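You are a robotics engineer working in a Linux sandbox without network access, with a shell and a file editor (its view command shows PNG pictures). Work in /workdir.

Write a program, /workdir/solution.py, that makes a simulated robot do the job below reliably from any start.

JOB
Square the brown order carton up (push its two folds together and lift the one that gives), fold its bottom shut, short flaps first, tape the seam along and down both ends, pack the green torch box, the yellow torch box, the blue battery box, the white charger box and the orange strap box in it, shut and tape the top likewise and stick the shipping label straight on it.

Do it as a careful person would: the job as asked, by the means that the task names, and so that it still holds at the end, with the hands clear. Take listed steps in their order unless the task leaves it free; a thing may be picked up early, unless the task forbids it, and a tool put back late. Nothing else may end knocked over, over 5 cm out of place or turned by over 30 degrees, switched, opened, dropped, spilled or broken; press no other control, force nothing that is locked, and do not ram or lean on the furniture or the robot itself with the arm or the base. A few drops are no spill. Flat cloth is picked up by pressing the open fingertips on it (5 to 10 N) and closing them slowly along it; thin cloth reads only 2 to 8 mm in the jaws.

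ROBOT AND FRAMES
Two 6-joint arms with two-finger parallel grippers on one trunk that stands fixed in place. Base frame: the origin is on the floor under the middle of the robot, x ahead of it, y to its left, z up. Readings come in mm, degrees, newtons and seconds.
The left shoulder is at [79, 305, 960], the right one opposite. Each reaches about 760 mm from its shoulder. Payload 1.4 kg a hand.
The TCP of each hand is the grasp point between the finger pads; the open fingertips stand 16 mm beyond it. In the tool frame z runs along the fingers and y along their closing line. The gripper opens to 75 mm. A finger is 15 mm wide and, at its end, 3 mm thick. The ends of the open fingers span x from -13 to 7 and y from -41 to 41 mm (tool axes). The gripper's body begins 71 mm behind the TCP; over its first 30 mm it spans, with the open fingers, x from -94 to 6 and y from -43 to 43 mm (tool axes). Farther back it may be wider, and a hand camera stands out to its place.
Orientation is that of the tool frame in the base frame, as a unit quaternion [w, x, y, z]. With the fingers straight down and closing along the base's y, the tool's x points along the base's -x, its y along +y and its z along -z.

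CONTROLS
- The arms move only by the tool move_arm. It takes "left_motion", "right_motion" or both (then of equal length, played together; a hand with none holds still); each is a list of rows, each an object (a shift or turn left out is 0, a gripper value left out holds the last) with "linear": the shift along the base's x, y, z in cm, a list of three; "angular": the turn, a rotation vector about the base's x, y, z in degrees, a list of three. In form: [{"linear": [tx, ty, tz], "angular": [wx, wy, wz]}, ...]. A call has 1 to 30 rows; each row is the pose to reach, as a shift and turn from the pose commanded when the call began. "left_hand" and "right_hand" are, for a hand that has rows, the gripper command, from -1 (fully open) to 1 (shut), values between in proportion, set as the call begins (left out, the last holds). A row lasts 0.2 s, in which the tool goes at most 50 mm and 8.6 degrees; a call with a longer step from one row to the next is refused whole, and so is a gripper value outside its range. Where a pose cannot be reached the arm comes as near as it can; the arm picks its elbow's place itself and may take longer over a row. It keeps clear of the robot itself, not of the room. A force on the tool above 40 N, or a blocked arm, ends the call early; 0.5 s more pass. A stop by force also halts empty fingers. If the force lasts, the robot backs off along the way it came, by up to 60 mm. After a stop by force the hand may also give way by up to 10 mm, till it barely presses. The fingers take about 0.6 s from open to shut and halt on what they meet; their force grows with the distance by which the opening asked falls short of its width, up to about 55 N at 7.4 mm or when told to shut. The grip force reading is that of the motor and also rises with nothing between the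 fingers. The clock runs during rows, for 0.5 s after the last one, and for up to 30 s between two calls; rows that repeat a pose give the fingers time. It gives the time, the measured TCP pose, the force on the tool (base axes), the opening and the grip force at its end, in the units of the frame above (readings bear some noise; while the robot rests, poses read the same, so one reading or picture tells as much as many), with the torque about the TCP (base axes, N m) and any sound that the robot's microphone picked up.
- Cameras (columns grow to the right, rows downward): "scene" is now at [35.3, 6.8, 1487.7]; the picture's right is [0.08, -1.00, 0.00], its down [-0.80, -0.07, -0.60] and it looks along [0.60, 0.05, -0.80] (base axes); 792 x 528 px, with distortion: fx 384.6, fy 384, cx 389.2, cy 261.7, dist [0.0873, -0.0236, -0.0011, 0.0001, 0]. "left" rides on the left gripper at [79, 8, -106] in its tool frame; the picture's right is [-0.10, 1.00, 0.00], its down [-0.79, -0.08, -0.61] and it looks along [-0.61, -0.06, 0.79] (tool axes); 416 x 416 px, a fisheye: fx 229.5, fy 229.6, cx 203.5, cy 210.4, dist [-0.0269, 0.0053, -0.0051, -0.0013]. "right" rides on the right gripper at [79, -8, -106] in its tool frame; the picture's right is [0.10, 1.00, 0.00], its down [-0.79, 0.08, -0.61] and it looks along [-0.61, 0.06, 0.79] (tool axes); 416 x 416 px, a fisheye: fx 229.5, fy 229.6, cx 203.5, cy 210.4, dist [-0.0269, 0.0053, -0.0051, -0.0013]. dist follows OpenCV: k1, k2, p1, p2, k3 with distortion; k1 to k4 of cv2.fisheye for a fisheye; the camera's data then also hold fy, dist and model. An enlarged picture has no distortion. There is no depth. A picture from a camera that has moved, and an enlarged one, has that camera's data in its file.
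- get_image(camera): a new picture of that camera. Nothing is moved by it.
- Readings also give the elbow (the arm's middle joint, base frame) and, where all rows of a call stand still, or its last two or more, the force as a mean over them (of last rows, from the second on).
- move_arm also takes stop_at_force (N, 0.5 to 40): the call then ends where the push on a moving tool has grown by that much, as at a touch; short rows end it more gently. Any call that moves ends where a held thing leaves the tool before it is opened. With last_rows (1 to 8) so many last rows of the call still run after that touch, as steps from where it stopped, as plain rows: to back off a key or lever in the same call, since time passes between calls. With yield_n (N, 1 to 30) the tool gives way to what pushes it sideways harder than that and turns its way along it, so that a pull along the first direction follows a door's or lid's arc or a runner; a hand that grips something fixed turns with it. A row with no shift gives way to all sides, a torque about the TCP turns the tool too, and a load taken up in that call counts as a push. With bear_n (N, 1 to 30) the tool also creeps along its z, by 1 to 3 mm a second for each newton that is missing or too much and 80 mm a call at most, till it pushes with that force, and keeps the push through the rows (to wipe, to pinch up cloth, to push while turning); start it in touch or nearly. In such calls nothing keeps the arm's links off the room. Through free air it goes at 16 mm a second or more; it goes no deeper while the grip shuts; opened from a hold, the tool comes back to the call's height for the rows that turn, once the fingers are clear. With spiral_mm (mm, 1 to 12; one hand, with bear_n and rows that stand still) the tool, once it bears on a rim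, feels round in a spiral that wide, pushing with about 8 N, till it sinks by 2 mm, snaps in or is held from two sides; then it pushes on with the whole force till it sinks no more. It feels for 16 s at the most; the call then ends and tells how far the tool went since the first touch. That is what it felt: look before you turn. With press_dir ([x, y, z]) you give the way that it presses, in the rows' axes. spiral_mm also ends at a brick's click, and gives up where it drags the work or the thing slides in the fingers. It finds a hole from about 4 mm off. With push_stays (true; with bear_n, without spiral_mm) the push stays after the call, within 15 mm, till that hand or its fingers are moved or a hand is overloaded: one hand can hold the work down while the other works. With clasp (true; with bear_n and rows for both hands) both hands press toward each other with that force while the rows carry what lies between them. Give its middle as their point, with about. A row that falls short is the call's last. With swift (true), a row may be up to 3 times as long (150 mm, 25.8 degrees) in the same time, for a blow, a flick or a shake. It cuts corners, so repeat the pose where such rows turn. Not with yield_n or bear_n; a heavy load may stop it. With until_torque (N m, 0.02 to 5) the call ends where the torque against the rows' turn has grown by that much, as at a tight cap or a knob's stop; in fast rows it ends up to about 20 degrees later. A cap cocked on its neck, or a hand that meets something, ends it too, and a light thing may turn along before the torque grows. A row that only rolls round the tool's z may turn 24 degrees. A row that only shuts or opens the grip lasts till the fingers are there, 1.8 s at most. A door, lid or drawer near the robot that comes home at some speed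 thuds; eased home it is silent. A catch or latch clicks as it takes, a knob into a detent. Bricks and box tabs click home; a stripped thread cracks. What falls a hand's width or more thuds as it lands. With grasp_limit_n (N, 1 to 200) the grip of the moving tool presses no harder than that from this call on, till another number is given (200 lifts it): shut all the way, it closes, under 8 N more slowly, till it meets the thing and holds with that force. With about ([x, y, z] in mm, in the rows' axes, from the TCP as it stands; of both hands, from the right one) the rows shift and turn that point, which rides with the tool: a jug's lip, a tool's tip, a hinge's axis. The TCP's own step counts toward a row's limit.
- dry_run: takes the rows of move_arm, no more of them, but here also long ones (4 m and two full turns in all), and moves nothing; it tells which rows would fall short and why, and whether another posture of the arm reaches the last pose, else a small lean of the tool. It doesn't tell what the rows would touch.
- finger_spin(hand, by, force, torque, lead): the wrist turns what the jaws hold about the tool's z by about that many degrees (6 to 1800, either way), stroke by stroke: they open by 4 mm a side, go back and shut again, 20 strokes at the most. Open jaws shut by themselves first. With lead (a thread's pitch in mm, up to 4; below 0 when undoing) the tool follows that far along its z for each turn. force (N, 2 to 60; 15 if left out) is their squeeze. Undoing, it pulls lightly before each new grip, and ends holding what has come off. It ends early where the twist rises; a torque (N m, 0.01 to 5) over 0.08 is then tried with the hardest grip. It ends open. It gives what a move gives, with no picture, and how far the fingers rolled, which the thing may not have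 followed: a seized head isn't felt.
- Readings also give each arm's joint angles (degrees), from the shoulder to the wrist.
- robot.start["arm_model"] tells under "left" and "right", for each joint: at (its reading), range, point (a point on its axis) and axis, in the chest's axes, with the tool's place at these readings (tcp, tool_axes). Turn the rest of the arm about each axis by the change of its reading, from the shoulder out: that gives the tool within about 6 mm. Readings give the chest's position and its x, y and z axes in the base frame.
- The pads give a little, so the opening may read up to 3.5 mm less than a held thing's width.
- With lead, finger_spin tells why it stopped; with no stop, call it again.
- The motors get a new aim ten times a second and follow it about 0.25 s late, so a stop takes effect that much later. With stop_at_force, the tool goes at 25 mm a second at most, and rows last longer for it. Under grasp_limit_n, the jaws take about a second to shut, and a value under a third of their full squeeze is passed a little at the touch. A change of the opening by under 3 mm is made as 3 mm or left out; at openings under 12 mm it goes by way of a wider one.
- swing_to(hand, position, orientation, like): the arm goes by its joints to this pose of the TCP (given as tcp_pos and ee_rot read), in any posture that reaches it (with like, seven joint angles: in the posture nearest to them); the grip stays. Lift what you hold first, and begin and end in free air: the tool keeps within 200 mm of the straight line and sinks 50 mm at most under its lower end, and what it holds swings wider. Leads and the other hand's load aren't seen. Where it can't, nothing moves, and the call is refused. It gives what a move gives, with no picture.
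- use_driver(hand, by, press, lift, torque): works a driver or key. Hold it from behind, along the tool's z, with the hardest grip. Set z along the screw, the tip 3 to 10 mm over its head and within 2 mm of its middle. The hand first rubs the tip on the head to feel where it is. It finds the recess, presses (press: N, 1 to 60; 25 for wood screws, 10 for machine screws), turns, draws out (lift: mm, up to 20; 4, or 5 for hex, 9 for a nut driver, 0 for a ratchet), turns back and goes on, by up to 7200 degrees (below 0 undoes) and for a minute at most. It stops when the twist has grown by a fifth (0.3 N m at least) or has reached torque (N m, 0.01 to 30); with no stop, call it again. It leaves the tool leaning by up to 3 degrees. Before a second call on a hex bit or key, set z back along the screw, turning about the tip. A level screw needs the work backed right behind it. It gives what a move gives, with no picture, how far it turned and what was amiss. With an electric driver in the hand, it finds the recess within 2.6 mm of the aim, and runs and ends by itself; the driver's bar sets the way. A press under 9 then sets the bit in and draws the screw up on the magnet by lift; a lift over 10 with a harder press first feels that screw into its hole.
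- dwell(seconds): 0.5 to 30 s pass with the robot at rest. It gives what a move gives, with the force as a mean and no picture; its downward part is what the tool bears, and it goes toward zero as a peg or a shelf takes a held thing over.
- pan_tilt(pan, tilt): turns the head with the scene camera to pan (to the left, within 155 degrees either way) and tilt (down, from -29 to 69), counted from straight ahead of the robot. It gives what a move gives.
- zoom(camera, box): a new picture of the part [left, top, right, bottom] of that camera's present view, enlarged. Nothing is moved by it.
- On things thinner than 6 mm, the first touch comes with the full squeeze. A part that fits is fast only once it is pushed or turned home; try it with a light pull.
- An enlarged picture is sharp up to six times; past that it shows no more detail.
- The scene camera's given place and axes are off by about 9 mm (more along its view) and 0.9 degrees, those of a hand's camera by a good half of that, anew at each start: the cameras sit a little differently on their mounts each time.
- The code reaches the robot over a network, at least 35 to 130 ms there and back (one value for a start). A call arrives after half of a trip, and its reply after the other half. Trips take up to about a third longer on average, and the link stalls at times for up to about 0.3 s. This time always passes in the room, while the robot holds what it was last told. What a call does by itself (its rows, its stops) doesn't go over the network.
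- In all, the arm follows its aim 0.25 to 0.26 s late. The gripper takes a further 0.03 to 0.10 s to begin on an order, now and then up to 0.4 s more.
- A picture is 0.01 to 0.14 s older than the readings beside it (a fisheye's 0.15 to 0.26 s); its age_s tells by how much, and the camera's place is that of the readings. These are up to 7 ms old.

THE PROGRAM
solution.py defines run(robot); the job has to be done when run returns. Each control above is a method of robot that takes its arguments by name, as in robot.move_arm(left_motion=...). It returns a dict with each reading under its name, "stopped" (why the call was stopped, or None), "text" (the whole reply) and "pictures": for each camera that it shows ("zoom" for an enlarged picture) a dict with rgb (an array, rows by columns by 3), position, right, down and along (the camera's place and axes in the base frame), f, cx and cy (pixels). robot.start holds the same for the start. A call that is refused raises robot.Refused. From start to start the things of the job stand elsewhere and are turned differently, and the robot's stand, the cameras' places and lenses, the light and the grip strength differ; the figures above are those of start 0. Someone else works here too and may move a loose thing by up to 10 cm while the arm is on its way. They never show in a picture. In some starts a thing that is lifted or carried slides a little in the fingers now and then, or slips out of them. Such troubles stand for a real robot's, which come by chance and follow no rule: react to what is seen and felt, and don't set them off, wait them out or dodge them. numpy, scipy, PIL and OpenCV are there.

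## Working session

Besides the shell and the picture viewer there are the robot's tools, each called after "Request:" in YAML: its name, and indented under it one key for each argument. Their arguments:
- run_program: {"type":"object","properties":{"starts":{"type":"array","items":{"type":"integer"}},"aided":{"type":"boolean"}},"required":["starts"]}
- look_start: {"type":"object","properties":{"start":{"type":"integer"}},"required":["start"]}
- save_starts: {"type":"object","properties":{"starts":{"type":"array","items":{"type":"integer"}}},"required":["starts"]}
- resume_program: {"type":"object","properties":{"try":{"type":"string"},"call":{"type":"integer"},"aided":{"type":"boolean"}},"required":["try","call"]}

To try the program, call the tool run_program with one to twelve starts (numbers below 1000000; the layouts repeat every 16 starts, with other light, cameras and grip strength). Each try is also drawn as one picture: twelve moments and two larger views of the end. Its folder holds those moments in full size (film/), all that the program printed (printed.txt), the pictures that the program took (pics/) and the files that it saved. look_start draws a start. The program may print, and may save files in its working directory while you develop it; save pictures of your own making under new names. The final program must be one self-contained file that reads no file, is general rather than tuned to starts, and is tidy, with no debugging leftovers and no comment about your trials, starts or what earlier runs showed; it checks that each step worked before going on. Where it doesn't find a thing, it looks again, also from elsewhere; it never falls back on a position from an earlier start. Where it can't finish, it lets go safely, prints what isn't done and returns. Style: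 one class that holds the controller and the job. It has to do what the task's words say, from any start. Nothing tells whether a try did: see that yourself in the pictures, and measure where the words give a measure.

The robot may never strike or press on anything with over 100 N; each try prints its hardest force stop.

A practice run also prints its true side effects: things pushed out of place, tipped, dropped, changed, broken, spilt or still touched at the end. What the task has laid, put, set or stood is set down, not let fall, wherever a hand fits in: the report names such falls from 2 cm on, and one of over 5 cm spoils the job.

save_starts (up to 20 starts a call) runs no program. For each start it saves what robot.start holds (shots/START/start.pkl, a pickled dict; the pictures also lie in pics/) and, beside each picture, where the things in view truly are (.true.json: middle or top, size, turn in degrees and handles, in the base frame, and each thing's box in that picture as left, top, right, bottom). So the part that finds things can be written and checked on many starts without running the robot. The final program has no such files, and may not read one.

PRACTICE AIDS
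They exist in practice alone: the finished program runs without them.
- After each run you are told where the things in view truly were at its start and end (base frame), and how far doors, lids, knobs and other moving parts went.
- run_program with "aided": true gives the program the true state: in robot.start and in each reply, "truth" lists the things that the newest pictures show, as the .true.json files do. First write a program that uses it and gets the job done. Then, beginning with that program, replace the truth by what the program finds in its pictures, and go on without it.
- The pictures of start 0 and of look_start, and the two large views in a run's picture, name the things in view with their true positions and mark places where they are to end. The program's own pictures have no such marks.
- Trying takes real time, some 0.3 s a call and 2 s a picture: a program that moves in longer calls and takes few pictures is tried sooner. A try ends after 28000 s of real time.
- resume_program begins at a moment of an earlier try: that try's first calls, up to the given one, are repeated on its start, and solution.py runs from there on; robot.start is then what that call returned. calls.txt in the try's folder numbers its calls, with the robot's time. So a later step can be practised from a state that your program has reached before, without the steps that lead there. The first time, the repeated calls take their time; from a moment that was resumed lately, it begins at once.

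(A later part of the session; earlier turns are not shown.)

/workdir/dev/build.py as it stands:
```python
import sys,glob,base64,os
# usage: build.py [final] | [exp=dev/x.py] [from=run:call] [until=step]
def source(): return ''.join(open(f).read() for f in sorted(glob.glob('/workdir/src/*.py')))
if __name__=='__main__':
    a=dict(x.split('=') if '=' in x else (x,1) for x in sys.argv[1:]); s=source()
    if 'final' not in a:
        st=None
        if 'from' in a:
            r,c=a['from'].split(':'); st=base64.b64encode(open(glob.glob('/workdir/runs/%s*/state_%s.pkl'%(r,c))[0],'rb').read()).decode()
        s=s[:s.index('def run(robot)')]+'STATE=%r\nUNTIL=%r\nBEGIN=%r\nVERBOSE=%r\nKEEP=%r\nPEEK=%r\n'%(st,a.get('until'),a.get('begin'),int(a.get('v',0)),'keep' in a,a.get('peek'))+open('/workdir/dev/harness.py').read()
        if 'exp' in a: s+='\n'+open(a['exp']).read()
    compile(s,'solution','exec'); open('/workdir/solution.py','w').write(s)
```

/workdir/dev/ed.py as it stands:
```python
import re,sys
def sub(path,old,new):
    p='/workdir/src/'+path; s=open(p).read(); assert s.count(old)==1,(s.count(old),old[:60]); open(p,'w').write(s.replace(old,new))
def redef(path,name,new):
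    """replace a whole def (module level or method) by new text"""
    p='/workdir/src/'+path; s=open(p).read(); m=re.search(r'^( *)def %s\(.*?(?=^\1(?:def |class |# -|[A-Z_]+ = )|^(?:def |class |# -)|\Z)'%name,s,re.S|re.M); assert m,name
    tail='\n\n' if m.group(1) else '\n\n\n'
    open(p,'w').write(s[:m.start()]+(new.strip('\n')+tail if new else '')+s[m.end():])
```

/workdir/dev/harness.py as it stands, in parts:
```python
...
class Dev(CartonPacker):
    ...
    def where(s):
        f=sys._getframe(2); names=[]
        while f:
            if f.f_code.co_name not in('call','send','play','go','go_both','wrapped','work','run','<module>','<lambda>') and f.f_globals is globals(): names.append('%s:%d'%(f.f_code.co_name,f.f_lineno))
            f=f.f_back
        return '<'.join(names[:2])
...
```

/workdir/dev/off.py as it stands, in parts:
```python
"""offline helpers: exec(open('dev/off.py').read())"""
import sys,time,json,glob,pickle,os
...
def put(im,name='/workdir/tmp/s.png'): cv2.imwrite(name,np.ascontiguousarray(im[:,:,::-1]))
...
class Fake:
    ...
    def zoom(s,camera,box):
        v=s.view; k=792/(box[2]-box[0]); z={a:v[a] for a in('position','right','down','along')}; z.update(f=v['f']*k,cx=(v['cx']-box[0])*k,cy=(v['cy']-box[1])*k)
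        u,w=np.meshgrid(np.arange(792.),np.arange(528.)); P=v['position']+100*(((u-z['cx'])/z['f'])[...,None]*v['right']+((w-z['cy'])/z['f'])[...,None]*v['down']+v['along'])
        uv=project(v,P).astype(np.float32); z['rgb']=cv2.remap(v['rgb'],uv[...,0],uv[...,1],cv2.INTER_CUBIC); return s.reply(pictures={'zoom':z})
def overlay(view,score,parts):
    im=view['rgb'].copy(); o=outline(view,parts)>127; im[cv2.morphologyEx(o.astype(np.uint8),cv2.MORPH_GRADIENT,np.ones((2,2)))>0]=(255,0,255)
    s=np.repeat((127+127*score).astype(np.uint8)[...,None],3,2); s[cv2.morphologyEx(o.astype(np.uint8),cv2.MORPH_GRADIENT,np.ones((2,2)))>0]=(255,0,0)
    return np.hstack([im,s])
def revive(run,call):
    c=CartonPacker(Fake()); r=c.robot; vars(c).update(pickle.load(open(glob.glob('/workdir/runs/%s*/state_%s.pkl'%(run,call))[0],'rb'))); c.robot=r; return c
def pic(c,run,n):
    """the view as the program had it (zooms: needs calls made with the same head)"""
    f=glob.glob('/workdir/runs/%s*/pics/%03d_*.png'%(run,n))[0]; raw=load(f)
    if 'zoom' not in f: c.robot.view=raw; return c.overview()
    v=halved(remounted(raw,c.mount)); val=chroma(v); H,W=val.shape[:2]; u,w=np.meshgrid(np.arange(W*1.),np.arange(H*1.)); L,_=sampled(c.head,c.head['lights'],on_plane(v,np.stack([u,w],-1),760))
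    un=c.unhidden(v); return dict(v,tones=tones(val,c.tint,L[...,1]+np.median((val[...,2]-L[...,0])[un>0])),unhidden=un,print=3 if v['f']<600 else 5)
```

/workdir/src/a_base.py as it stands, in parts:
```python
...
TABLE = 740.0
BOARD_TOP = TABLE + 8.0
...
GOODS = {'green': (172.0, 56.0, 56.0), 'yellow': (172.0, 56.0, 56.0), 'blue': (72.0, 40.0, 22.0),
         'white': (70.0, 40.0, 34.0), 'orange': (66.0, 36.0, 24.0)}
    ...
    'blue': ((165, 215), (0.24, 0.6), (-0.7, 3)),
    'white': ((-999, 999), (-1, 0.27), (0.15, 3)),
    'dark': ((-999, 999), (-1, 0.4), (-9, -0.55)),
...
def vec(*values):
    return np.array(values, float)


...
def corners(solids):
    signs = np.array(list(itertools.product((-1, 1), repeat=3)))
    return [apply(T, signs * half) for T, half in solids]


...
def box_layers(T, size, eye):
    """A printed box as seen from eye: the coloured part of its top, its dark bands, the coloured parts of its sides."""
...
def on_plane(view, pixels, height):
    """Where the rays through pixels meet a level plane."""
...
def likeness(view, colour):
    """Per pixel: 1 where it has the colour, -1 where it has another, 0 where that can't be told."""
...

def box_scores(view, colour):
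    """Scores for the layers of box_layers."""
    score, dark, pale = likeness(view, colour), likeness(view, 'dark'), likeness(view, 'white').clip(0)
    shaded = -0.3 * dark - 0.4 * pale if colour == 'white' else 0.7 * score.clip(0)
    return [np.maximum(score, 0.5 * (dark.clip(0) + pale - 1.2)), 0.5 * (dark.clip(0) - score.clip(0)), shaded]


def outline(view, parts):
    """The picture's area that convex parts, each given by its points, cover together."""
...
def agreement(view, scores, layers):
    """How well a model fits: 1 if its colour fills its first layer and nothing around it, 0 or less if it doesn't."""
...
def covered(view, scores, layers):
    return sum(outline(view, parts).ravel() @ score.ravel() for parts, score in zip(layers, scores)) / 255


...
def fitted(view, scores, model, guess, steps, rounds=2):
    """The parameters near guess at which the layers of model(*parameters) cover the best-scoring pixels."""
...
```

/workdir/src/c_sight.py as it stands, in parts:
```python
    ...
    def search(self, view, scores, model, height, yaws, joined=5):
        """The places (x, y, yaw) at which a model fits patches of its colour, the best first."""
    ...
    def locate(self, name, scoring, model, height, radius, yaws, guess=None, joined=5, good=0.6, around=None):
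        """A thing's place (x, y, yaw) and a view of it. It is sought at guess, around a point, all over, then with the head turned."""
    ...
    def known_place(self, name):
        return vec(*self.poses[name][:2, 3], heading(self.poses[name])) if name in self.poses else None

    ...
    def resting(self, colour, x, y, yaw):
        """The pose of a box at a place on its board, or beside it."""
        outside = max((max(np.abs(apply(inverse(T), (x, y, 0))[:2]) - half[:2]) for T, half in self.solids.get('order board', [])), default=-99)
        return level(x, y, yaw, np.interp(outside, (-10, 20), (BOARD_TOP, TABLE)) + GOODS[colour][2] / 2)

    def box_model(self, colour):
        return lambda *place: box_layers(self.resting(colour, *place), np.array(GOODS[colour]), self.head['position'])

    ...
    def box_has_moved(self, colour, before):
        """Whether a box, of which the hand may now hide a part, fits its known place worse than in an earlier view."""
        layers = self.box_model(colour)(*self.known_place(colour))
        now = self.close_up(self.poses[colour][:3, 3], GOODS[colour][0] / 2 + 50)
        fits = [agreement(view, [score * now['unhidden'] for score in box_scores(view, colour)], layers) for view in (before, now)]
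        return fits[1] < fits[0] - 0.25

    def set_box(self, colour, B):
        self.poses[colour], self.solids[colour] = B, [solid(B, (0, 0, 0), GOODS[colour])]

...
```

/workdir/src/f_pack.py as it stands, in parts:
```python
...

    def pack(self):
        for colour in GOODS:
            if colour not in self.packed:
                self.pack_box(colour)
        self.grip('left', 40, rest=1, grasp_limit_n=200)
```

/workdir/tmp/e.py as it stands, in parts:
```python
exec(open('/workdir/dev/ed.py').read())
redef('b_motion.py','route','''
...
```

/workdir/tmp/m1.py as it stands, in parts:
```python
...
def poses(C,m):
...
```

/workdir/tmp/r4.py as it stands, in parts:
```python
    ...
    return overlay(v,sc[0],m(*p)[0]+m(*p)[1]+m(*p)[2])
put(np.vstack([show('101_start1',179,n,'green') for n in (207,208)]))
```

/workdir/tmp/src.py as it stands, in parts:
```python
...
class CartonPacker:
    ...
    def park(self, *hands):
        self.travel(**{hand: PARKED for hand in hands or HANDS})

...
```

```bash
cd /workdir && cat > tmp/p.py <<'E'
exec(open('dev/ed.py').read())
redef('a_base.py','box_scores','''
def without_large(view, score, area):
    """The score without those patches that cover more than an area on the table."""
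    _, labels, stats, middles = cv2.connectedComponentsWithStats((score > 0.3).astype(np.uint8))
    depths = (on_plane(view, middles, TABLE) - view['position']) @ view['along']
    large = stats[:, cv2.CC_STAT_AREA] * (depths / view['f']) ** 2 > area
    return np.where(large[labels] & (labels > 0), -1, score)


def box_scores(view, colour):
    """Scores for the layers of box_layers."""
    score, dark, pale = likeness(view, colour), likeness(view, 'dark'), likeness(view, 'white').clip(0)
    if colour == 'blue':  # other blue things are larger
        score = without_large(view, score, 5500)
    shaded = -0.3 * dark - 0.4 * pale if colour == 'white' else 0.7 * score.clip(0)
    return [np.maximum(score, 0.5 * (dark.clip(0) + pale - 1.2 * view['unhidden'])), 0.5 * (dark.clip(0) - score.clip(0)), shaded]
''')
redef('c_sight.py','see_box','''
    def box_scoring(self, colour):
        """Scores a view for a box, leaving out what the boxes in front of it hide."""
        def distance(name):
            return np.linalg.norm((self.poses[name][:3, 3] - self.head['position'])[:2]) if name in self.poses else np.inf

        in_front = corners(self.solids[name][0] for name in GOODS if name in self.solids and distance(name) < distance(colour) - 30)
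        return lambda view: box_scores(dict(view, unhidden=view['unhidden'] * (outline(view, in_front) == 0)), colour)

    def see_box(self, colour):
        length, _, height = GOODS[colour]
        others = [self.poses[name][:3, 3] for name in GOODS if name in self.solids]
        place, view = self.locate(colour + ' box', self.box_scoring(colour), self.box_model(colour), BOARD_TOP + height / 2, length / 2 + 50,
                                  range(0, 360, 20), self.known_place(colour), good=0.45, around=np.mean(others, 0) if others else None)
        self.set_box(colour, self.resting(colour, *place))
        return view
''')
sub('c_sight.py',"for score in box_scores(view, colour)], layers)","for score in self.box_scoring(colour)(view)], layers)")
sub('f_pack.py',"""    def pack(self):
""","""    def pack(self):
        self.park()
""")
E
python3 tmp/p.py; cat > tmp/r5.py <<'E'
exec(open('dev/off.py').read())
run='101_start1'; ims=[]
c=revive(run,27); v=pic(c,run,29); 
sc=c.box_scoring('blue')(v); m=c.box_model('blue'); r=c.search(v,sc,m,759,range(0,360,20)); print([(p,agreement(v,sc,m(*p))) for p in r]); ims.append(overlay(v,sc[0],m(*r[0])[0]))
v=pic(c,run,32)
for col,g in (('blue',r[0]),('white',vec(610,556,117))):
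    sc=c.box_scoring(col)(v); m=c.box_model(col); p=max((fitted(v,sc,m,g+(0,0,t),(8,8,4)) for t in (0,180)),key=lambda p:covered(v,sc,m(*p))); print(col,p,agreement(v,sc,m(*p))); ims.append(overlay(v,sc[0],m(*p)[0]+m(*p)[1]))
print([(k,t['centre'],t['yaw']) for k,t in revive(run,33).truth.items() if k.startswith(('blue b','white c'))])
put(np.vstack(ims))
E
python3 tmp/r5.py
```

```text
[(array([663.9, 464.8, 116.5]), np.float64(0.7954163551330566)), (array([492.3, 825.8,  79.8]), np.float64(0.6889728784561158))]
blue [663.7 465.2 116.2] 0.8563382029533386
white [616.5 558.5 116.6] 0.8857954740524292
[('blue battery box', [662.0, 467.0, 759.0], 117.0), ('white charger box', [616.0, 560.0, 765.0], 117.0)]
```

View /workdir/tmp/s.png

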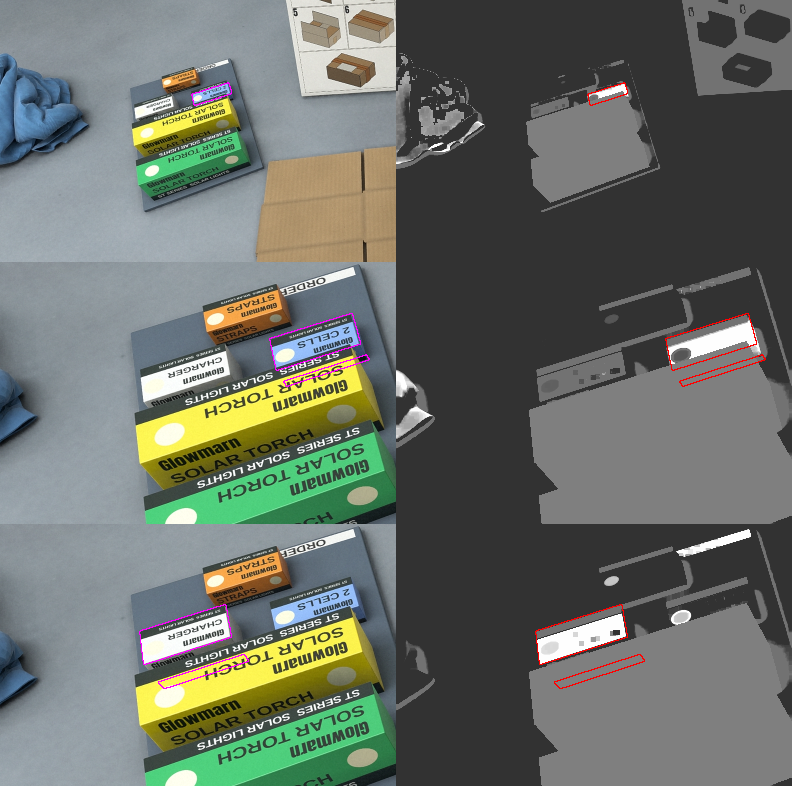

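```bash
cd /workdir && cat > tmp/p.py <<'E'
exec(open('dev/ed.py').read())
redef('a_base.py','without_large','''
def in_large_patch(view, mask, area):
    """Per pixel: whether it belongs to a patch of the mask that covers more than an area on the table."""
    _, labels, stats, middles = cv2.connectedComponentsWithStats(mask.astype(np.uint8))
    depths = (on_plane(view, middles, TABLE) - view['position']) @ view['along']
    return mask & (stats[:, cv2.CC_STAT_AREA] * (depths / view['f']) ** 2 > area)[labels]
''')
sub('a_base.py',"""    if colour == 'blue':  # other blue things are larger
        score = without_large(view, score, 5500)
""","""    if colour == 'blue':
        score[in_large_patch(view, np.maximum(score, likeness(view, 'deep blue')) > 0, 6000)] = -1
""")
sub('a_base.py',"""    'white': ((-999""","""    'deep blue': ((165, 215), (0.5, 9), (-3, 3)),
    'white': ((-999""")
E
python3 tmp/p.py; python3 tmp/r5.py; python3 dev/build.py peek=roll
```

```text
[(array([663.9, 464.8, 116.5]), np.float64(0.7954163551330566))]
blue [663.7 465.2 116.2] 0.8563382029533386
white [616.5 558.5 116.6] 0.8857954740524292
[('blue battery box', [662.0, 467.0, 759.0], 117.0), ('white charger box', [616.0, 560.0, 765.0], 117.0)]
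```

Request:
run_program:
  starts: [0,1,2,3]
  aided: true

```text
start 0: the program ran to its end; ended at 270 s after 156 calls; force stops 0; side effects: od gun is still touched; od carton back bottom is still touched; od carton front bottom is still touched; picture: runs/102_start0/film.png
truly, at the start (base frame, mm): green torch box middle [663.0, 458.0, 776.0], turned -79.0 degrees; brown order carton inside top [474.0, 135.0, 833.0], turned -100.0 degrees; yellow torch box middle [575.0, 441.0, 776.0], turned -79.0 degrees; blue battery box middle [486.0, 476.0, 759.0], turned -79.0 degrees; white charger box middle [506.0, 374.0, 765.0], turned -79.0 degrees; orange strap box middle [427.0, 412.0, 760.0], turned -79.0 degrees; shipping label middle [631.0, -421.0, 823.0], turned -92.0 degrees; brown order carton back bottom flap middle [393.0, -33.0, 752.0], turned to 0.0 degrees (shut 90.0, open 0.0); brown order carton back wall middle [485.0, -49.0, 752.0], turned to 178.0 degrees (shut 90.0, open 0.0); brown order carton front bottom flap middle [423.0, 144.0, 742.0], turned to 0.0 degrees (shut 90.0, open 0.0); order board middle [545.0, 435.0, 744.0], turned -79.0 degrees; brown order carton left bottom flap middle [433.0, 178.0, 749.0], turned to 0.0 degrees (shut 90.0, open 0.0); brown order carton left wall middle [522.0, 163.0, 749.0], turned to 2.0 degrees (shut 90.0, open 0.0); brown order carton back top flap middle [578.0, -65.0, 752.0], turned to 0.0 degrees (shut 90.0, open 0.0); brown order carton front top flap middle [608.0, 112.0, 742.0], turned to 0.0 degrees (shut 90.0, open 0.0); brown order carton left top flap middle [610.0, 148.0, 749.0], turned to 0.0 degrees (shut 90.0, open 0.0)
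truly, at the end (base frame, mm): brown order carton middle [340.0, 0.0, 879.0], turned -90.0 degrees; green torch box middle [663.0, 458.0, 776.0], turned -79.0 degrees; brown order carton inside top [432.0, 0.0, 921.0], turned -90.0 degrees; yellow torch box middle [575.0, 441.0, 776.0], turned -79.0 degrees; blue battery box middle [486.0, 476.0, 759.0], turned -79.0 degrees; white charger box middle [506.0, 374.0, 765.0], turned -79.0 degrees; orange strap box middle [427.0, 412.0, 760.0], turned -79.0 degrees; shipping label middle [631.0, -421.0, 823.0], turned -92.0 degrees; brown order carton left bottom flap middle [432.0, 83.0, 923.0], turned to 90.0 degrees (shut 90.0, open 0.0); brown order carton back bottom flap middle [478.0, 4.0, 927.0], turned to 90.3 degrees (shut 90.0, open 0.0); red tape gun middle [446.0, -230.0, 1078.0], turned 61.0 degrees; brown order carton front bottom flap middle [386.0, 0.0, 927.0], turned to 90.3 degrees (shut 90.0, open 0.0); brown order carton left wall middle [431.0, 129.0, 879.0], turned to 91.0 degrees (shut 90.0, open 0.0); brown order carton back wall middle [524.0, 4.0, 879.0], turned to 89.0 degrees (shut 90.0, open 0.0); brown order carton right bottom flap middle [432.0, -79.0, 923.0], turned to 90.0 degrees (shut 90.0, open 0.0); brown order carton left top flap middle [431.0, 128.0, 789.0], turned to 0.7 degrees (shut 90.0, open 0.0)
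truly, parts that move: brown order carton back bottom flap turns from 90 (shut) to 0 (open) degrees: 0 at the start, -0.1 to 90.3 on the way, 90.3 at the end; brown order carton back wall turns from 90 (shut) to 0 (open) degrees: 178 at the start, 45 to 178 on the way, 89 at the end; brown order carton front bottom flap turns from 90 (shut) to 0 (open) degrees: 0 at the start, 0 to 90.3 on the way, 90.3 at the end; brown order carton left bottom flap turns from 90 (shut) to 0 (open) degrees: 0 at the start, 0 to 90.7 on the way, 90 at the end; brown order carton left wall turns from 90 (shut) to 0 (open) degrees: 2 at the start, 2 to 135 on the way, 91 at the end; brown order carton back top flap turns from 90 (shut) to 0 (open) degrees: 0 at the start, 0 to 1.3 on the way, 1.3 at the end; brown order carton front top flap turns from 90 (shut) to 0 (open) degrees: 0 at the start, 0 to 0.2 on the way, 0.2 at the end; brown order carton left top flap turns from 90 (shut) to 0 (open) degrees: 0 at the start, 0 to 0.8 on the way, 0.7 at the end
#154 FAILED RuntimeError('the tape does not stick') tape_right_end:1427<tape_seam:1449<go:1847<work:1766<main:1860<run:1865
#154 END step 6 t=267 cpu=32

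start 1: the program ran to its end; ended at 1057 s after 517 calls; force stops 0; side effects: none; picture: runs/102_start1/film.png
truly, at the start (base frame, mm): brown order carton middle [391.0, 179.0, 742.0], turned -83.0 degrees; green torch box middle [487.0, 437.0, 776.0], turned 117.0 degrees; brown order carton inside top [349.0, 174.0, 833.0], turned -83.0 degrees; yellow torch box middle [567.0, 478.0, 776.0], turned 117.0 degrees; blue battery box middle [662.0, 467.0, 759.0], turned 117.0 degrees; white charger box middle [616.0, 560.0, 765.0], turned 117.0 degrees; orange strap box middle [702.0, 545.0, 760.0], turned 117.0 degrees; shipping label middle [542.0, -360.0, 823.0], turned -85.0 degrees; brown order carton back bottom flap middle [321.0, -11.0, 752.0], turned to 0.0 degrees (shut 90.0, open 0.0); brown order carton front bottom flap middle [298.0, 167.0, 742.0], turned to 0.0 degrees (shut 90.0, open 0.0); brown order carton back wall middle [414.0, 1.0, 752.0], turned to 178.0 degrees (shut 90.0, open 0.0); brown order carton left bottom flap middle [297.0, 202.0, 749.0], turned to 0.0 degrees (shut 90.0, open 0.0); brown order carton left wall middle [386.0, 214.0, 749.0], turned to 2.0 degrees (shut 90.0, open 0.0); brown order carton back top flap middle [507.0, 13.0, 752.0], turned to 0.0 degrees (shut 90.0, open 0.0); brown order carton left top flap middle [476.0, 226.0, 749.0], turned to 0.0 degrees (shut 90.0, open 0.0); brown order carton front top flap middle [484.0, 191.0, 742.0], turned to 0.0 degrees (shut 90.0, open 0.0)
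truly, at the end (base frame, mm): brown order carton middle [536.0, -9.0, 790.0], turned -85.0 degrees; green torch box middle [506.0, -26.0, 775.0], turned 95.0 degrees; brown order carton inside top [444.0, -16.0, 748.0], turned -85.0 degrees; yellow torch box middle [384.0, -33.0, 775.0], turned -84.0 degrees; blue battery box middle [453.0, -82.0, 758.0], turned -78.0 degrees; orange strap box middle [459.0, -92.0, 787.0], turned 106.0 degrees; shipping label middle [403.0, -22.0, 840.0], turned 6.0 degrees
truly, parts that move: brown order carton back bottom flap turns from 90 (shut) to 0 (open) degrees: 0 at the start, -0.4 to 90.3 on the way, 90 at the end; brown order carton front bottom flap turns from 90 (shut) to 0 (open) degrees: 0 at the start, -1.3 to 90.3 on the way, 90 at the end; brown order carton back wall turns from 90 (shut) to 0 (open) degrees: 178 at the start, 45 to 178 on the way, 89.7 at the end; brown order carton left bottom flap turns from 90 (shut) to 0 (open) degrees: 0 at the start, 0 to 90 on the way, 89.7 at the end; brown order carton left wall turns from 90 (shut) to 0 (open) degrees: 2 at the start, 2 to 135 on the way, 90.3 at the end; brown order carton back top flap turns from 90 (shut) to 0 (open) degrees: 0 at the start, -13.3 to 90.3 on the way, 90.1 at the end; brown order carton left top flap turns from 90 (shut) to 0 (open) degrees: 0 at the start, 0 to 90 on the way, 89.8 at the end; brown order carton front top flap turns from 90 (shut) to 0 (open) degrees: 0 at the start, -13.8 to 90.3 on the way, 90 at the end
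#316 see_box orange [670.2 532.2 760. ] err [-0.8  1.2 -6. ] -35.2
#317 see_box orange [676.7 535.7 760. ] err [ 5.7  4.7 -6. ] -7.8
#318 see_box orange [676.7 535.7 760. ] err [ 5.7  4.7 -6. ] -6.1
#324 see_box orange [573.  497.4 760. ] err [ 5.   2.4 -6. ] -4.7
#325 see_box orange [573.  497.6 760. ] err [ 5.   2.6 -6. ] -4.7
#515 FAILED RuntimeError('the carton is not to be seen') locate:866<see_carton:900<wrapped:1856<rub_label:1739<go:1847<work:1766
#515 END step 17 t=1053 cpu=71

start 2: the program ran to its end; ended at 94 s after 65 calls; force stops 0; side effects: od carton is still touched; od carton left is still touched; picture: runs/102_start2/film.png
truly, at the start (base frame, mm): green torch box middle [382.0, 493.0, 776.0], turned 100.0 degrees; brown order carton inside top [408.0, 226.0, 833.0], turned -80.0 degrees; yellow torch box middle [471.0, 509.0, 776.0], turned 100.0 degrees; blue battery box middle [559.0, 472.0, 759.0], turned 100.0 degrees; white charger box middle [540.0, 575.0, 765.0], turned 100.0 degrees; orange strap box middle [618.0, 536.0, 760.0], turned 100.0 degrees; shipping label middle [568.0, -322.0, 823.0], turned -95.0 degrees; brown order carton back bottom flap middle [388.0, 40.0, 752.0], turned to 0.0 degrees (shut 90.0, open 0.0); brown order carton front bottom flap middle [357.0, 217.0, 742.0], turned to 0.0 degrees (shut 90.0, open 0.0); brown order carton back wall middle [480.0, 56.0, 752.0], turned to 178.0 degrees (shut 90.0, open 0.0); brown order carton left bottom flap middle [355.0, 252.0, 749.0], turned to 0.0 degrees (shut 90.0, open 0.0); brown order carton left wall middle [443.0, 268.0, 749.0], turned to 2.0 degrees (shut 90.0, open 0.0); brown order carton back top flap middle [573.0, 72.0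, 752.0], turned to 0.0 degrees (shut 90.0, open 0.0); red tape gun middle [515.0, -161.0, 777.0], turned -5.0 degrees; brown order carton front top flap middle [542.0, 249.0, 742.0], turned to 0.0 degrees (shut 90.0, open 0.0); order board middle [500.0, 515.0, 744.0], turned 100.0 degrees
truly, at the end (base frame, mm): brown order carton middle [450.0, 229.0, 742.0], turned -79.0 degrees; green torch box middle [382.0, 493.0, 776.0], turned 100.0 degrees; brown order carton inside top [409.0, 221.0, 833.0], turned -79.0 degrees; yellow torch box middle [471.0, 509.0, 776.0], turned 100.0 degrees; blue battery box middle [559.0, 472.0, 759.0], turned 100.0 degrees; white charger box middle [540.0, 575.0, 765.0], turned 100.0 degrees; orange strap box middle [618.0, 536.0, 760.0], turned 100.0 degrees; shipping label middle [568.0, -322.0, 823.0], turned -95.0 degrees; brown order carton left wall middle [444.0, 264.0, 749.0], turned to 2.0 degrees (shut 90.0, open 0.0); brown order carton back wall middle [484.0, 52.0, 752.0], turned to 178.0 degrees (shut 90.0, open 0.0); brown order carton left top flap middle [532.0, 280.0, 749.0], turned to 0.1 degrees (shut 90.0, open 0.0); brown order carton left bottom flap middle [356.0, 247.0, 749.0], turned to 0.1 degrees (shut 90.0, open 0.0); brown order carton back bottom flap middle [391.0, 35.0, 752.0], turned to 0.2 degrees (shut 90.0, open 0.0); brown order carton front top flap middle [543.0, 246.0, 742.0], turned to 0.0 degrees (shut 90.0, open 0.0); brown order carton front bottom flap middle [358.0, 212.0, 742.0], turned to 0.0 degrees (shut 90.0, open 0.0); brown order carton back top flap middle [576.0, 70.0, 752.0], turned to 0.2 degrees (shut 90.0, open 0.0)
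truly, parts that move: brown order carton back bottom flap turns from 90 (shut) to 0 (open) degrees: 0 at the start, 0 to 0.2 on the way, 0.2 at the end; brown order carton front bottom flap turns from 90 (shut) to 0 (open) degrees: 0 at the start, 0 to 0 on the way, 0 at the end; brown order carton back wall turns from 90 (shut) to 0 (open) degrees: 178 at the start, 178 to 178 on the way, 178 at the end; brown order carton left bottom flap turns from 90 (shut) to 0 (open) degrees: 0 at the start, 0 to 0.1 on the way, 0.1 at the end; brown order carton left wall turns from 90 (shut) to 0 (open) degrees: 2 at the start, 2 to 2 on the way, 2 at the end; brown order carton back top flap turns from 90 (shut) to 0 (open) degrees: 0 at the start, 0 to 0.2 on the way, 0.2 at the end; brown order carton front top flap turns from 90 (shut) to 0 (open) degrees: 0 at the start, 0 to 0 on the way, 0 at the end; brown order carton left top flap turns from 90 (shut) to 0 (open) degrees: 0 at the start, 0 to 0.1 on the way, 0.1 at the end
#63 ! squeeze:1064<pop:1070 ['stopped in row 13 (right hand): the arm was blocked (hand on something outside); the commanded pose is now the measured one']
#63 FAILED RuntimeError('stopped in row 13 (right hand): the arm was blocked (hand on something outside); the commanded pose is now the measured one') play:634<play:1807<go:668<go_both:671<squeeze:1064<pop:1070
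#63 END step 2 t=91 cpu=16

start 3: the program ran to its end; ended at 968 s after 481 calls; force stops 0; side effects: none; picture: runs/102_start3/film.png
truly, at the start (base frame, mm): green torch box middle [641.0, 411.0, 776.0], turned -104.0 degrees; brown order carton inside top [487.0, 130.0, 833.0], turned -90.0 degrees; yellow torch box middle [554.0, 433.0, 776.0], turned -104.0 degrees; blue battery box middle [489.0, 503.0, 759.0], turned -104.0 degrees; white charger box middle [464.0, 402.0, 765.0], turned -104.0 degrees; orange strap box middle [409.0, 469.0, 760.0], turned -104.0 degrees; shipping label middle [625.0, -410.0, 823.0], turned -90.0 degrees; brown order carton back bottom flap middle [436.0, -50.0, 752.0], turned to 0.0 degrees (shut 90.0, open 0.0); brown order carton right bottom flap middle [440.0, -85.0, 745.0], turned to -0.0 degrees (shut 90.0, open 0.0); brown order carton front bottom flap middle [436.0, 130.0, 742.0], turned to 0.0 degrees (shut 90.0, open 0.0); brown order carton left bottom flap middle [440.0, 165.0, 749.0], turned to 0.0 degrees (shut 90.0, open 0.0); brown order carton back wall middle [529.0, -50.0, 752.0], turned to 178.0 degrees (shut 90.0, open 0.0); brown order carton left wall middle [529.0, 165.0, 749.0], turned to 2.0 degrees (shut 90.0, open 0.0); brown order carton back top flap middle [623.0, -50.0, 752.0], turned to 0.0 degrees (shut 90.0, open 0.0); order board middle [525.0, 440.0, 744.0], turned -104.0 degrees; brown order carton left top flap middle [619.0, 165.0, 749.0], turned to 0.0 degrees (shut 90.0, open 0.0)
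truly, at the end (base frame, mm): brown order carton middle [533.0, -38.0, 790.0], turned -92.0 degrees; green torch box middle [500.0, -49.0, 775.0], turned -93.0 degrees; brown order carton inside top [441.0, -36.0, 748.0], turned -92.0 degrees; yellow torch box middle [379.0, -44.0, 775.0], turned -92.0 degrees; blue battery box middle [436.0, -104.0, 758.0], turned 92.0 degrees; white charger box middle [454.0, -6.0, 764.0], turned 88.0 degrees; orange strap box middle [436.0, -106.0, 781.0], turned 94.0 degrees; shipping label middle [402.0, -41.0, 840.0], turned 2.0 degrees
truly, parts that move: brown order carton back bottom flap turns from 90 (shut) to 0 (open) degrees: 0 at the start, 0 to 90.3 on the way, 90 at the end; brown order carton right bottom flap turns from 90 (shut) to 0 (open) degrees: -0 at the start, -0 to 99.1 on the way, 89.7 at the end; brown order carton front bottom flap turns from 90 (shut) to 0 (open) degrees: 0 at the start, 0 to 90.3 on the way, 90 at the end; brown order carton left bottom flap turns from 90 (shut) to 0 (open) degrees: 0 at the start, 0 to 90 on the way, 89.7 at the end; brown order carton back wall turns from 90 (shut) to 0 (open) degrees: 178 at the start, 46.3 to 178 on the way, 92.1 at the end; brown order carton left wall turns from 90 (shut) to 0 (open) degrees: 2 at the start, 2 to 133.7 on the way, 87.9 at the end; brown order carton back top flap turns from 90 (shut) to 0 (open) degrees: 0 at the start, -14 to 90.3 on the way, 90 at the end; brown order carton left top flap turns from 90 (shut) to 0 (open) degrees: 0 at the start, 0 to 90 on the way, 89.7 at the end
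#342 ! fold_flaps:1284<main:1860 ['stopped in row 23 (left hand): the held thing left the tool; the commanded pose is now the measured one']
#479 FAILED RuntimeError('the label is not straight') rub_label:1742<go:1847<work:1766<main:1860<run:1865
#479 END step 17 t=965 cpu=67
```

```bash
cd /workdir && cat > dev/rl.sh <<'E'
#!/bin/bash
# roll lines of a run
grep -E "roll|see_carton|FAIL" /workdir/runs/$1*/log.txt | sed -n "/^#${2:-1}/,\$p" | grep -v zoom | grep -E "roll|FAIL" | sed -E "s/<(main|go):[0-9]+//; s/ q \[.*//; s/ g \[.*//; s/roll:[0-9]+<//; s/, '[kfl][^']*'\)//; s/  +/ /g" | cut -c1-${3:-170}
E
chmod +x dev/rl.sh; dev/rl.sh 102_start0 1 | head -24; echo; dev/rl.sh 102_start3 1 | head -44
```

```text
#129 tape_right_end:1415 r p [ 445.3 -198. 1065.7] lag [-8.5 20.7 54. ] F [ 0.6 -4.4 -4.6] w 21.8
#130 peek tape_right_end:1415 (([341.0, 0.0, 879.0], -90.0, 90) gun err [-8.2 5.9 11.8] roller [ -0.5 -125. -42.8] 65.0 94 0 
#131 tape_right_end:1417 r p [ 445.4 -192.2 1121.7] lag [-14.6 22.4 64. ] F [-0.2 -5. -5.4] w 21.8
#132 peek tape_right_end:1417 (([341.0, 1.0, 880.0], -90.0, 90) gun err [-7.8 6.1 11.7] roller [ 6.2 -121.6 12.1] 52.0 96 0 
#133 tape_right_end:1419 r p [ 443.2 -169.2 1139.1] lag [-4. 0. 30.9] F [-0.5 -0.5 -2.2] w 21.8
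#134 peek tape_right_end:1419 (([341.0, 0.0, 879.0], -90.0, 90) gun err [-8.6 3.5 10.9] roller [ 1.7 -93.3 31.7] 59.0 96 0 
#135 tape_right_end:1426 r p [ 446.2 -223. 1144.2] lag [-6.5 -1. 44.9] F [-0.4 0.2 -5. ] w 21.8
#136 peek tape_right_end:1426 (([341.0, 0.0, 879.0], -90.0, 90) gun err [-7.2 2.9 11.6] roller [ 0.8 -157.2 32.9] 60.0 94 0 
#138 tape_right_end:1415 r p [ 445.4 -196.8 1064.9] lag [-10.9 26.2 59.3] F [-1.3 -5.8 -4. ] w 21.8
#139 peek tape_right_end:1415 (([341.0, 0.0, 879.0], -90.0, 90) gun err [-8. 6.3 11.9] roller [ -0.9 -123. -43.3] 65.0 94 0 
#140 tape_right_end:1417 r p [ 445.5 -190.6 1121. ] lag [-14.8 22.8 64.9] F [-0.3 -5.6 -5.3] w 21.8
#141 peek tape_right_end:1417 (([340.0, 1.0, 880.0], -90.0, 90) gun err [-8.2 6.5 12.1] roller [ 5.3 -120.9 11. ] 52.0 95 0 
#142 tape_right_end:1419 r p [ 443.9 -168. 1138.5] lag [-4.8 0.8 31.4] F [-1.6 -0.3 -2.7] w 21.8
#143 peek tape_right_end:1419 (([341.0, 0.0, 879.0], -90.0, 90) gun err [-7.9 2.9 10.3] roller [ 2.3 -91.6 31.3] 59.0 96 0 
#144 tape_right_end:1426 r p [ 446.4 -220.2 1145.5] lag [-6.7 -2. 43.5] F [ 0.2 1.1 -4.2] w 21.8
#145 peek tape_right_end:1426 (([340.0, 0.0, 879.0], -90.0, 90) gun err [-6.8 1.8 11.9] roller [ 0.5 -153.9 34.4] 60.0 94 0 
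#147 tape_right_end:1415 r p [ 445. -195.7 1065.9] lag [-13. 31.9 62.8] F [-1.2 -7.1 -4.5] w 21.8
#148 peek tape_right_end:1415 (([340.0, 0.0, 879.0], -90.0, 90) gun err [-8.3 7.4 12.9] roller [ -1.2 -122. -42.3] 64.0 94 0 
#149 tape_right_end:1417 r p [ 445.9 -190.3 1121.3] lag [-15.2 23. 64.6] F [-0.2 -4.5 -5.6] w 21.8
#150 peek tape_right_end:1417 (([340.0, 1.0, 880.0], -90.0, 90) gun err [-7.8 6.7 12.4] roller [ 5.5 -120.7 11.3] 52.0 95 0 
#151 tape_right_end:1419 r p [ 443.5 -169. 1139.2] lag [-4.4 2.5 30.8] F [-1.3 -0.1 -3.5] w 21.8
#152 peek tape_right_end:1419 (([340.0, 0.0, 879.0], -90.0, 90) gun err [-8.5 3.7 11. ] roller [ 2.1 -93.4 31.6] 58.0 96 0 
#153 tape_right_end:1426 r p [ 446.9 -219.3 1143.8] lag [-7.2 -2.3 45.2] F [ 0.1 0.3 -5.2] w 21.8
#154 peek tape_right_end:1426 (([340.0, 0.0, 879.0], -90.0, 90) gun err [-6.6 2.8 11.2] roller [ 1. -153. 32.7] 61.0 94 0 

#128 tape_right_end:1415 r p [ 435.7 -205.3 1063.9] lag [-9.1 23.7 55.6] F [ 0.4 -5. -3.7] w 21.8
#129 peek tape_right_end:1415 (([340.0, 4.0, 879.0], -92.0, 90) gun err [-5.5 3.9 12.5] roller [ 1.2 -133.8 -45.4] 86.0 90 0 
#130 tape_right_end:1417 r p [ 434.7 -203.7 1122.6] lag [-13.6 21. 61.3] F [-1.8 -5.1 -5.6] w 21.8
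#131 peek tape_right_end:1417 (([339.0, 7.0, 882.0], -92.0, 90) gun err [-4.8 3.4 12.9] roller [ 6.8 -129. 14.5] 77.0 92 0 
#132 tape_right_end:1419 r p [ 436.2 -180.1 1132.1] lag [-6.8 -1.6 35.8] F [ 0.4 0.2 -4.5] w 21.8
#133 peek tape_right_end:1419 (([339.0, 4.0, 879.0], -92.0, 90) gun err [-4.9 1.2 11.4] roller [ 1.1 -100.9 26. ] 84.0 91 0 
#134 tape_right_end:1426 r p [ 435.2 -235.5 1145.7] lag [-8. -0.8 40.6] F [ 0.3 0.2 -3.5] w 21.8
#135 peek tape_right_end:1426 (([339.0, 4.0, 879.0], -92.0, 90) gun err [-4.2 0.4 12.3] roller [ 3.2 -165. 36. ] 87.0 90 0 
#137 tape_right_end:1415 r p [ 435.5 -204.1 1064.6] lag [-10.9 29.1 60.2] F [ 0.3 -7.1 -4.6] w 21.8
#138 peek tape_right_end:1415 (([339.0, 4.0, 879.0], -92.0, 90) gun err [-5.4 5.3 13.1] roller [ 1.6 -131.5 -44.3] 87.0 90 0 
#139 ! tape_right_end:1417 ['heard: rip']
#139 tape_right_end:1417 r p [ 435.3 -202.1 1122.9] lag [-14.1 21.7 61.1] F [ 0.8 -5.6 -5.7] w 21.8
#140 peek tape_right_end:1417 (([339.0, 7.0, 882.0], -92.0, 90) gun err [-5.3 3.8 12.3] roller [ 7.3 -128.1 14.5] 78.0 92 1 
#141 ! tape_right_end:1419 ['heard: snap, rip']
#141 tape_right_end:1419 r p [ 435.4 -179.8 1132.7] lag [-5.9 0.4 35.1] F [-1.2 -0.8 -3.3] w 21.8
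#142 peek tape_right_end:1419 (([339.0, 4.0, 879.0], -92.0, 90) gun err [-4.6 1.3 12. ] roller [ 1.2 -101.3 26.3] 84.0 91 2 
#143 ! tape_seam:1450 ['heard: rip, rip']
#143 tape_seam:1450 r p [ 442.7 -9.2 1142.3] lag [ 2.7 4.4 -34.1] F [-0.7 -2.2 3.8] w 21.8
#144 peek tape_seam:1450 (([339.0, 4.0, 879.0], -92.0, 90) gun err [-4.2 1.4 7.7] roller [ 1.9 27.6 22.9] -31.0 91 4 
#149 ! tape_seam:1458 ['heard: snap, rip']
#149 tape_seam:1458 r p [ 398.2 253.8 1072. ] lag [-2.3 2.6 -6. ] F [ 0.7 -2.9 1.3] w 21.8
#150 peek tape_seam:1458 (([339.0, 4.0, 879.0], -92.0, 90) gun err [-4.5 -1.3 14.9] roller [ 2. 104.6 24.9] -73.0 96 5 
#153 ! tape_left_end:1432 ['heard: rip']
#153 tape_left_end:1432 r p [ 395. 297.4 1037. ] lag [-1.4 -3.3 31.7] F [ 0.7 -0.4 -3.2] w 21.8
#154 peek tape_left_end:1432 (([339.0, 4.0, 879.0], -92.0, 90) gun err [-1.6 -2.3 18.9] roller [ 0.3 151.5 -13.2] -71.0 95 6 
#155 ! tape_left_end:1438 ['heard: rip']
#155 tape_left_end:1438 r p [ 399. 288. 1028.9] lag [ 13.3 -23.6 24.2] F [ 0.8 3.2 -3.7] w 21.8
#156 peek tape_left_end:1438 (([338.0, 0.0, 879.0], -94.0, 90) gun err [-1.7 -4.1 17.7] roller [ 1. 138.9 -18.9] -72.0 95 7 
#157 ! tape_left_end:1439 ['heard: rip']
#157 tape_left_end:1439 r p [397.9 287.4 998.4] lag [ 14.8 -21.5 12.2] F [-0.2 3.5 -3.1] w 21.8
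#158 peek tape_left_end:1439 (([338.0, 0.0, 879.0], -94.0, 90) gun err [-2. -3.6 17.7] roller [ 0.1 139.5 -50.7] -72.0 96 8 
#159 tape_left_end:1440 r p [ 397. 302.4 1003.5] lag [-3. 0.5 32.4] F [-0.3 -3.4 -4. ] w 21.8
#160 peek tape_left_end:1440 (([338.0, 0.0, 879.0], -94.0, 90) gun err [-6.1 0.7 19.1] roller [ 1.2 156.7 -47.3] -72.0 96 8 
#163 ! tape_seam:1464 ['heard: snap']
#163 tape_seam:1464 r p [ 444.3 -13.5 1166.5] lag [-5.3 -2.1 30.8] F [ 1. 0.9 -4.2] w 21.8
#164 peek tape_seam:1464 (([339.0, 0.0, 879.0], -94.0, 90) gun err [-2.2 -3.7 11.7] roller [ 2.7 1.4 44.4] -79.0 91 8 
#380 ! tape_right_end:1415 ['heard: rip']
#380 tape_right_end:1415 r p [ 448.7 -215.9 968. ] lag [ 7.9 35.9 66. ] F [-0.8 -6.2 -4.4] w 21.8
#381 peek tape_right_end:1415 (([535.0, -8.0, 790.0], -95.0, 90) gun err [-5.5 5.3 10.4] roller [ -5.6 -135.3 -50.1] 108.0 84 1
#382 ! tape_right_end:1417 ['heard: rip, snap, rip, rip']
#382 tape_right_end:1417 r p [ 448.2 -191.3 1039.2] lag [ 5.8 8.8 59.1] F [-0.9 -0.5 -5. ] w 21.8
#383 peek tape_right_end:1417 (([535.0, -8.0, 790.0], -95.0, 90) gun err [-5.8 2.6 10.6] roller [ -3. -90. 30.4] 94.0 88 4
#384 tape_right_end:1419 r p [ 450.8 -190.7 1038.9] lag [ 5.3 5.5 41.9] F [ 0.3 0.5 -3.9] w 21.8
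#385 peek tape_right_end:1419 (([535.0, -8.0, 790.0], -95.0, 90) gun err [-5.3 2.6 8.9] roller [ -5.8 -102.3 24.2] 103.0 85 4
```

```bash
cd /workdir && ls runs/102_start0/pics | grep png | tail -16 | tr '\n' ' '; ls runs/102_start0/film; python3 - <<'E'
import cv2,glob,numpy as np
f=sorted(glob.glob('/workdir/runs/102_start0/pics/*zoom.png'))[-12:]
ims=[cv2.resize(cv2.imread(x)[60:420,200:680],None,fx=1.35,fy=1.35) for x in (f[0],f[1],f[2],f[3])]
cv2.imwrite('/workdir/tmp/s.png',np.vstack([np.hstack(ims[:2]),np.hstack(ims[2:])]))
E
```

```text
140_zoom.png 142_zoom.png 149_zoom.png 154_zoom.png 156_zoom.png 158_zoom.png 160_zoom.png 164_zoom.png 166_zoom.png 168_zoom.png 170_zoom.png 173_zoom.png 176_zoom.png 178_zoom.png 180_zoom.png 181_scene.png 00_0s.png
01_13s.png
02_17s.png
03_30s.png
04_44s.png
05_66s.png
06_91s.png
07_124s.png
08_156s.png
09_198s.png
10_234s.png
11_270s.png
```

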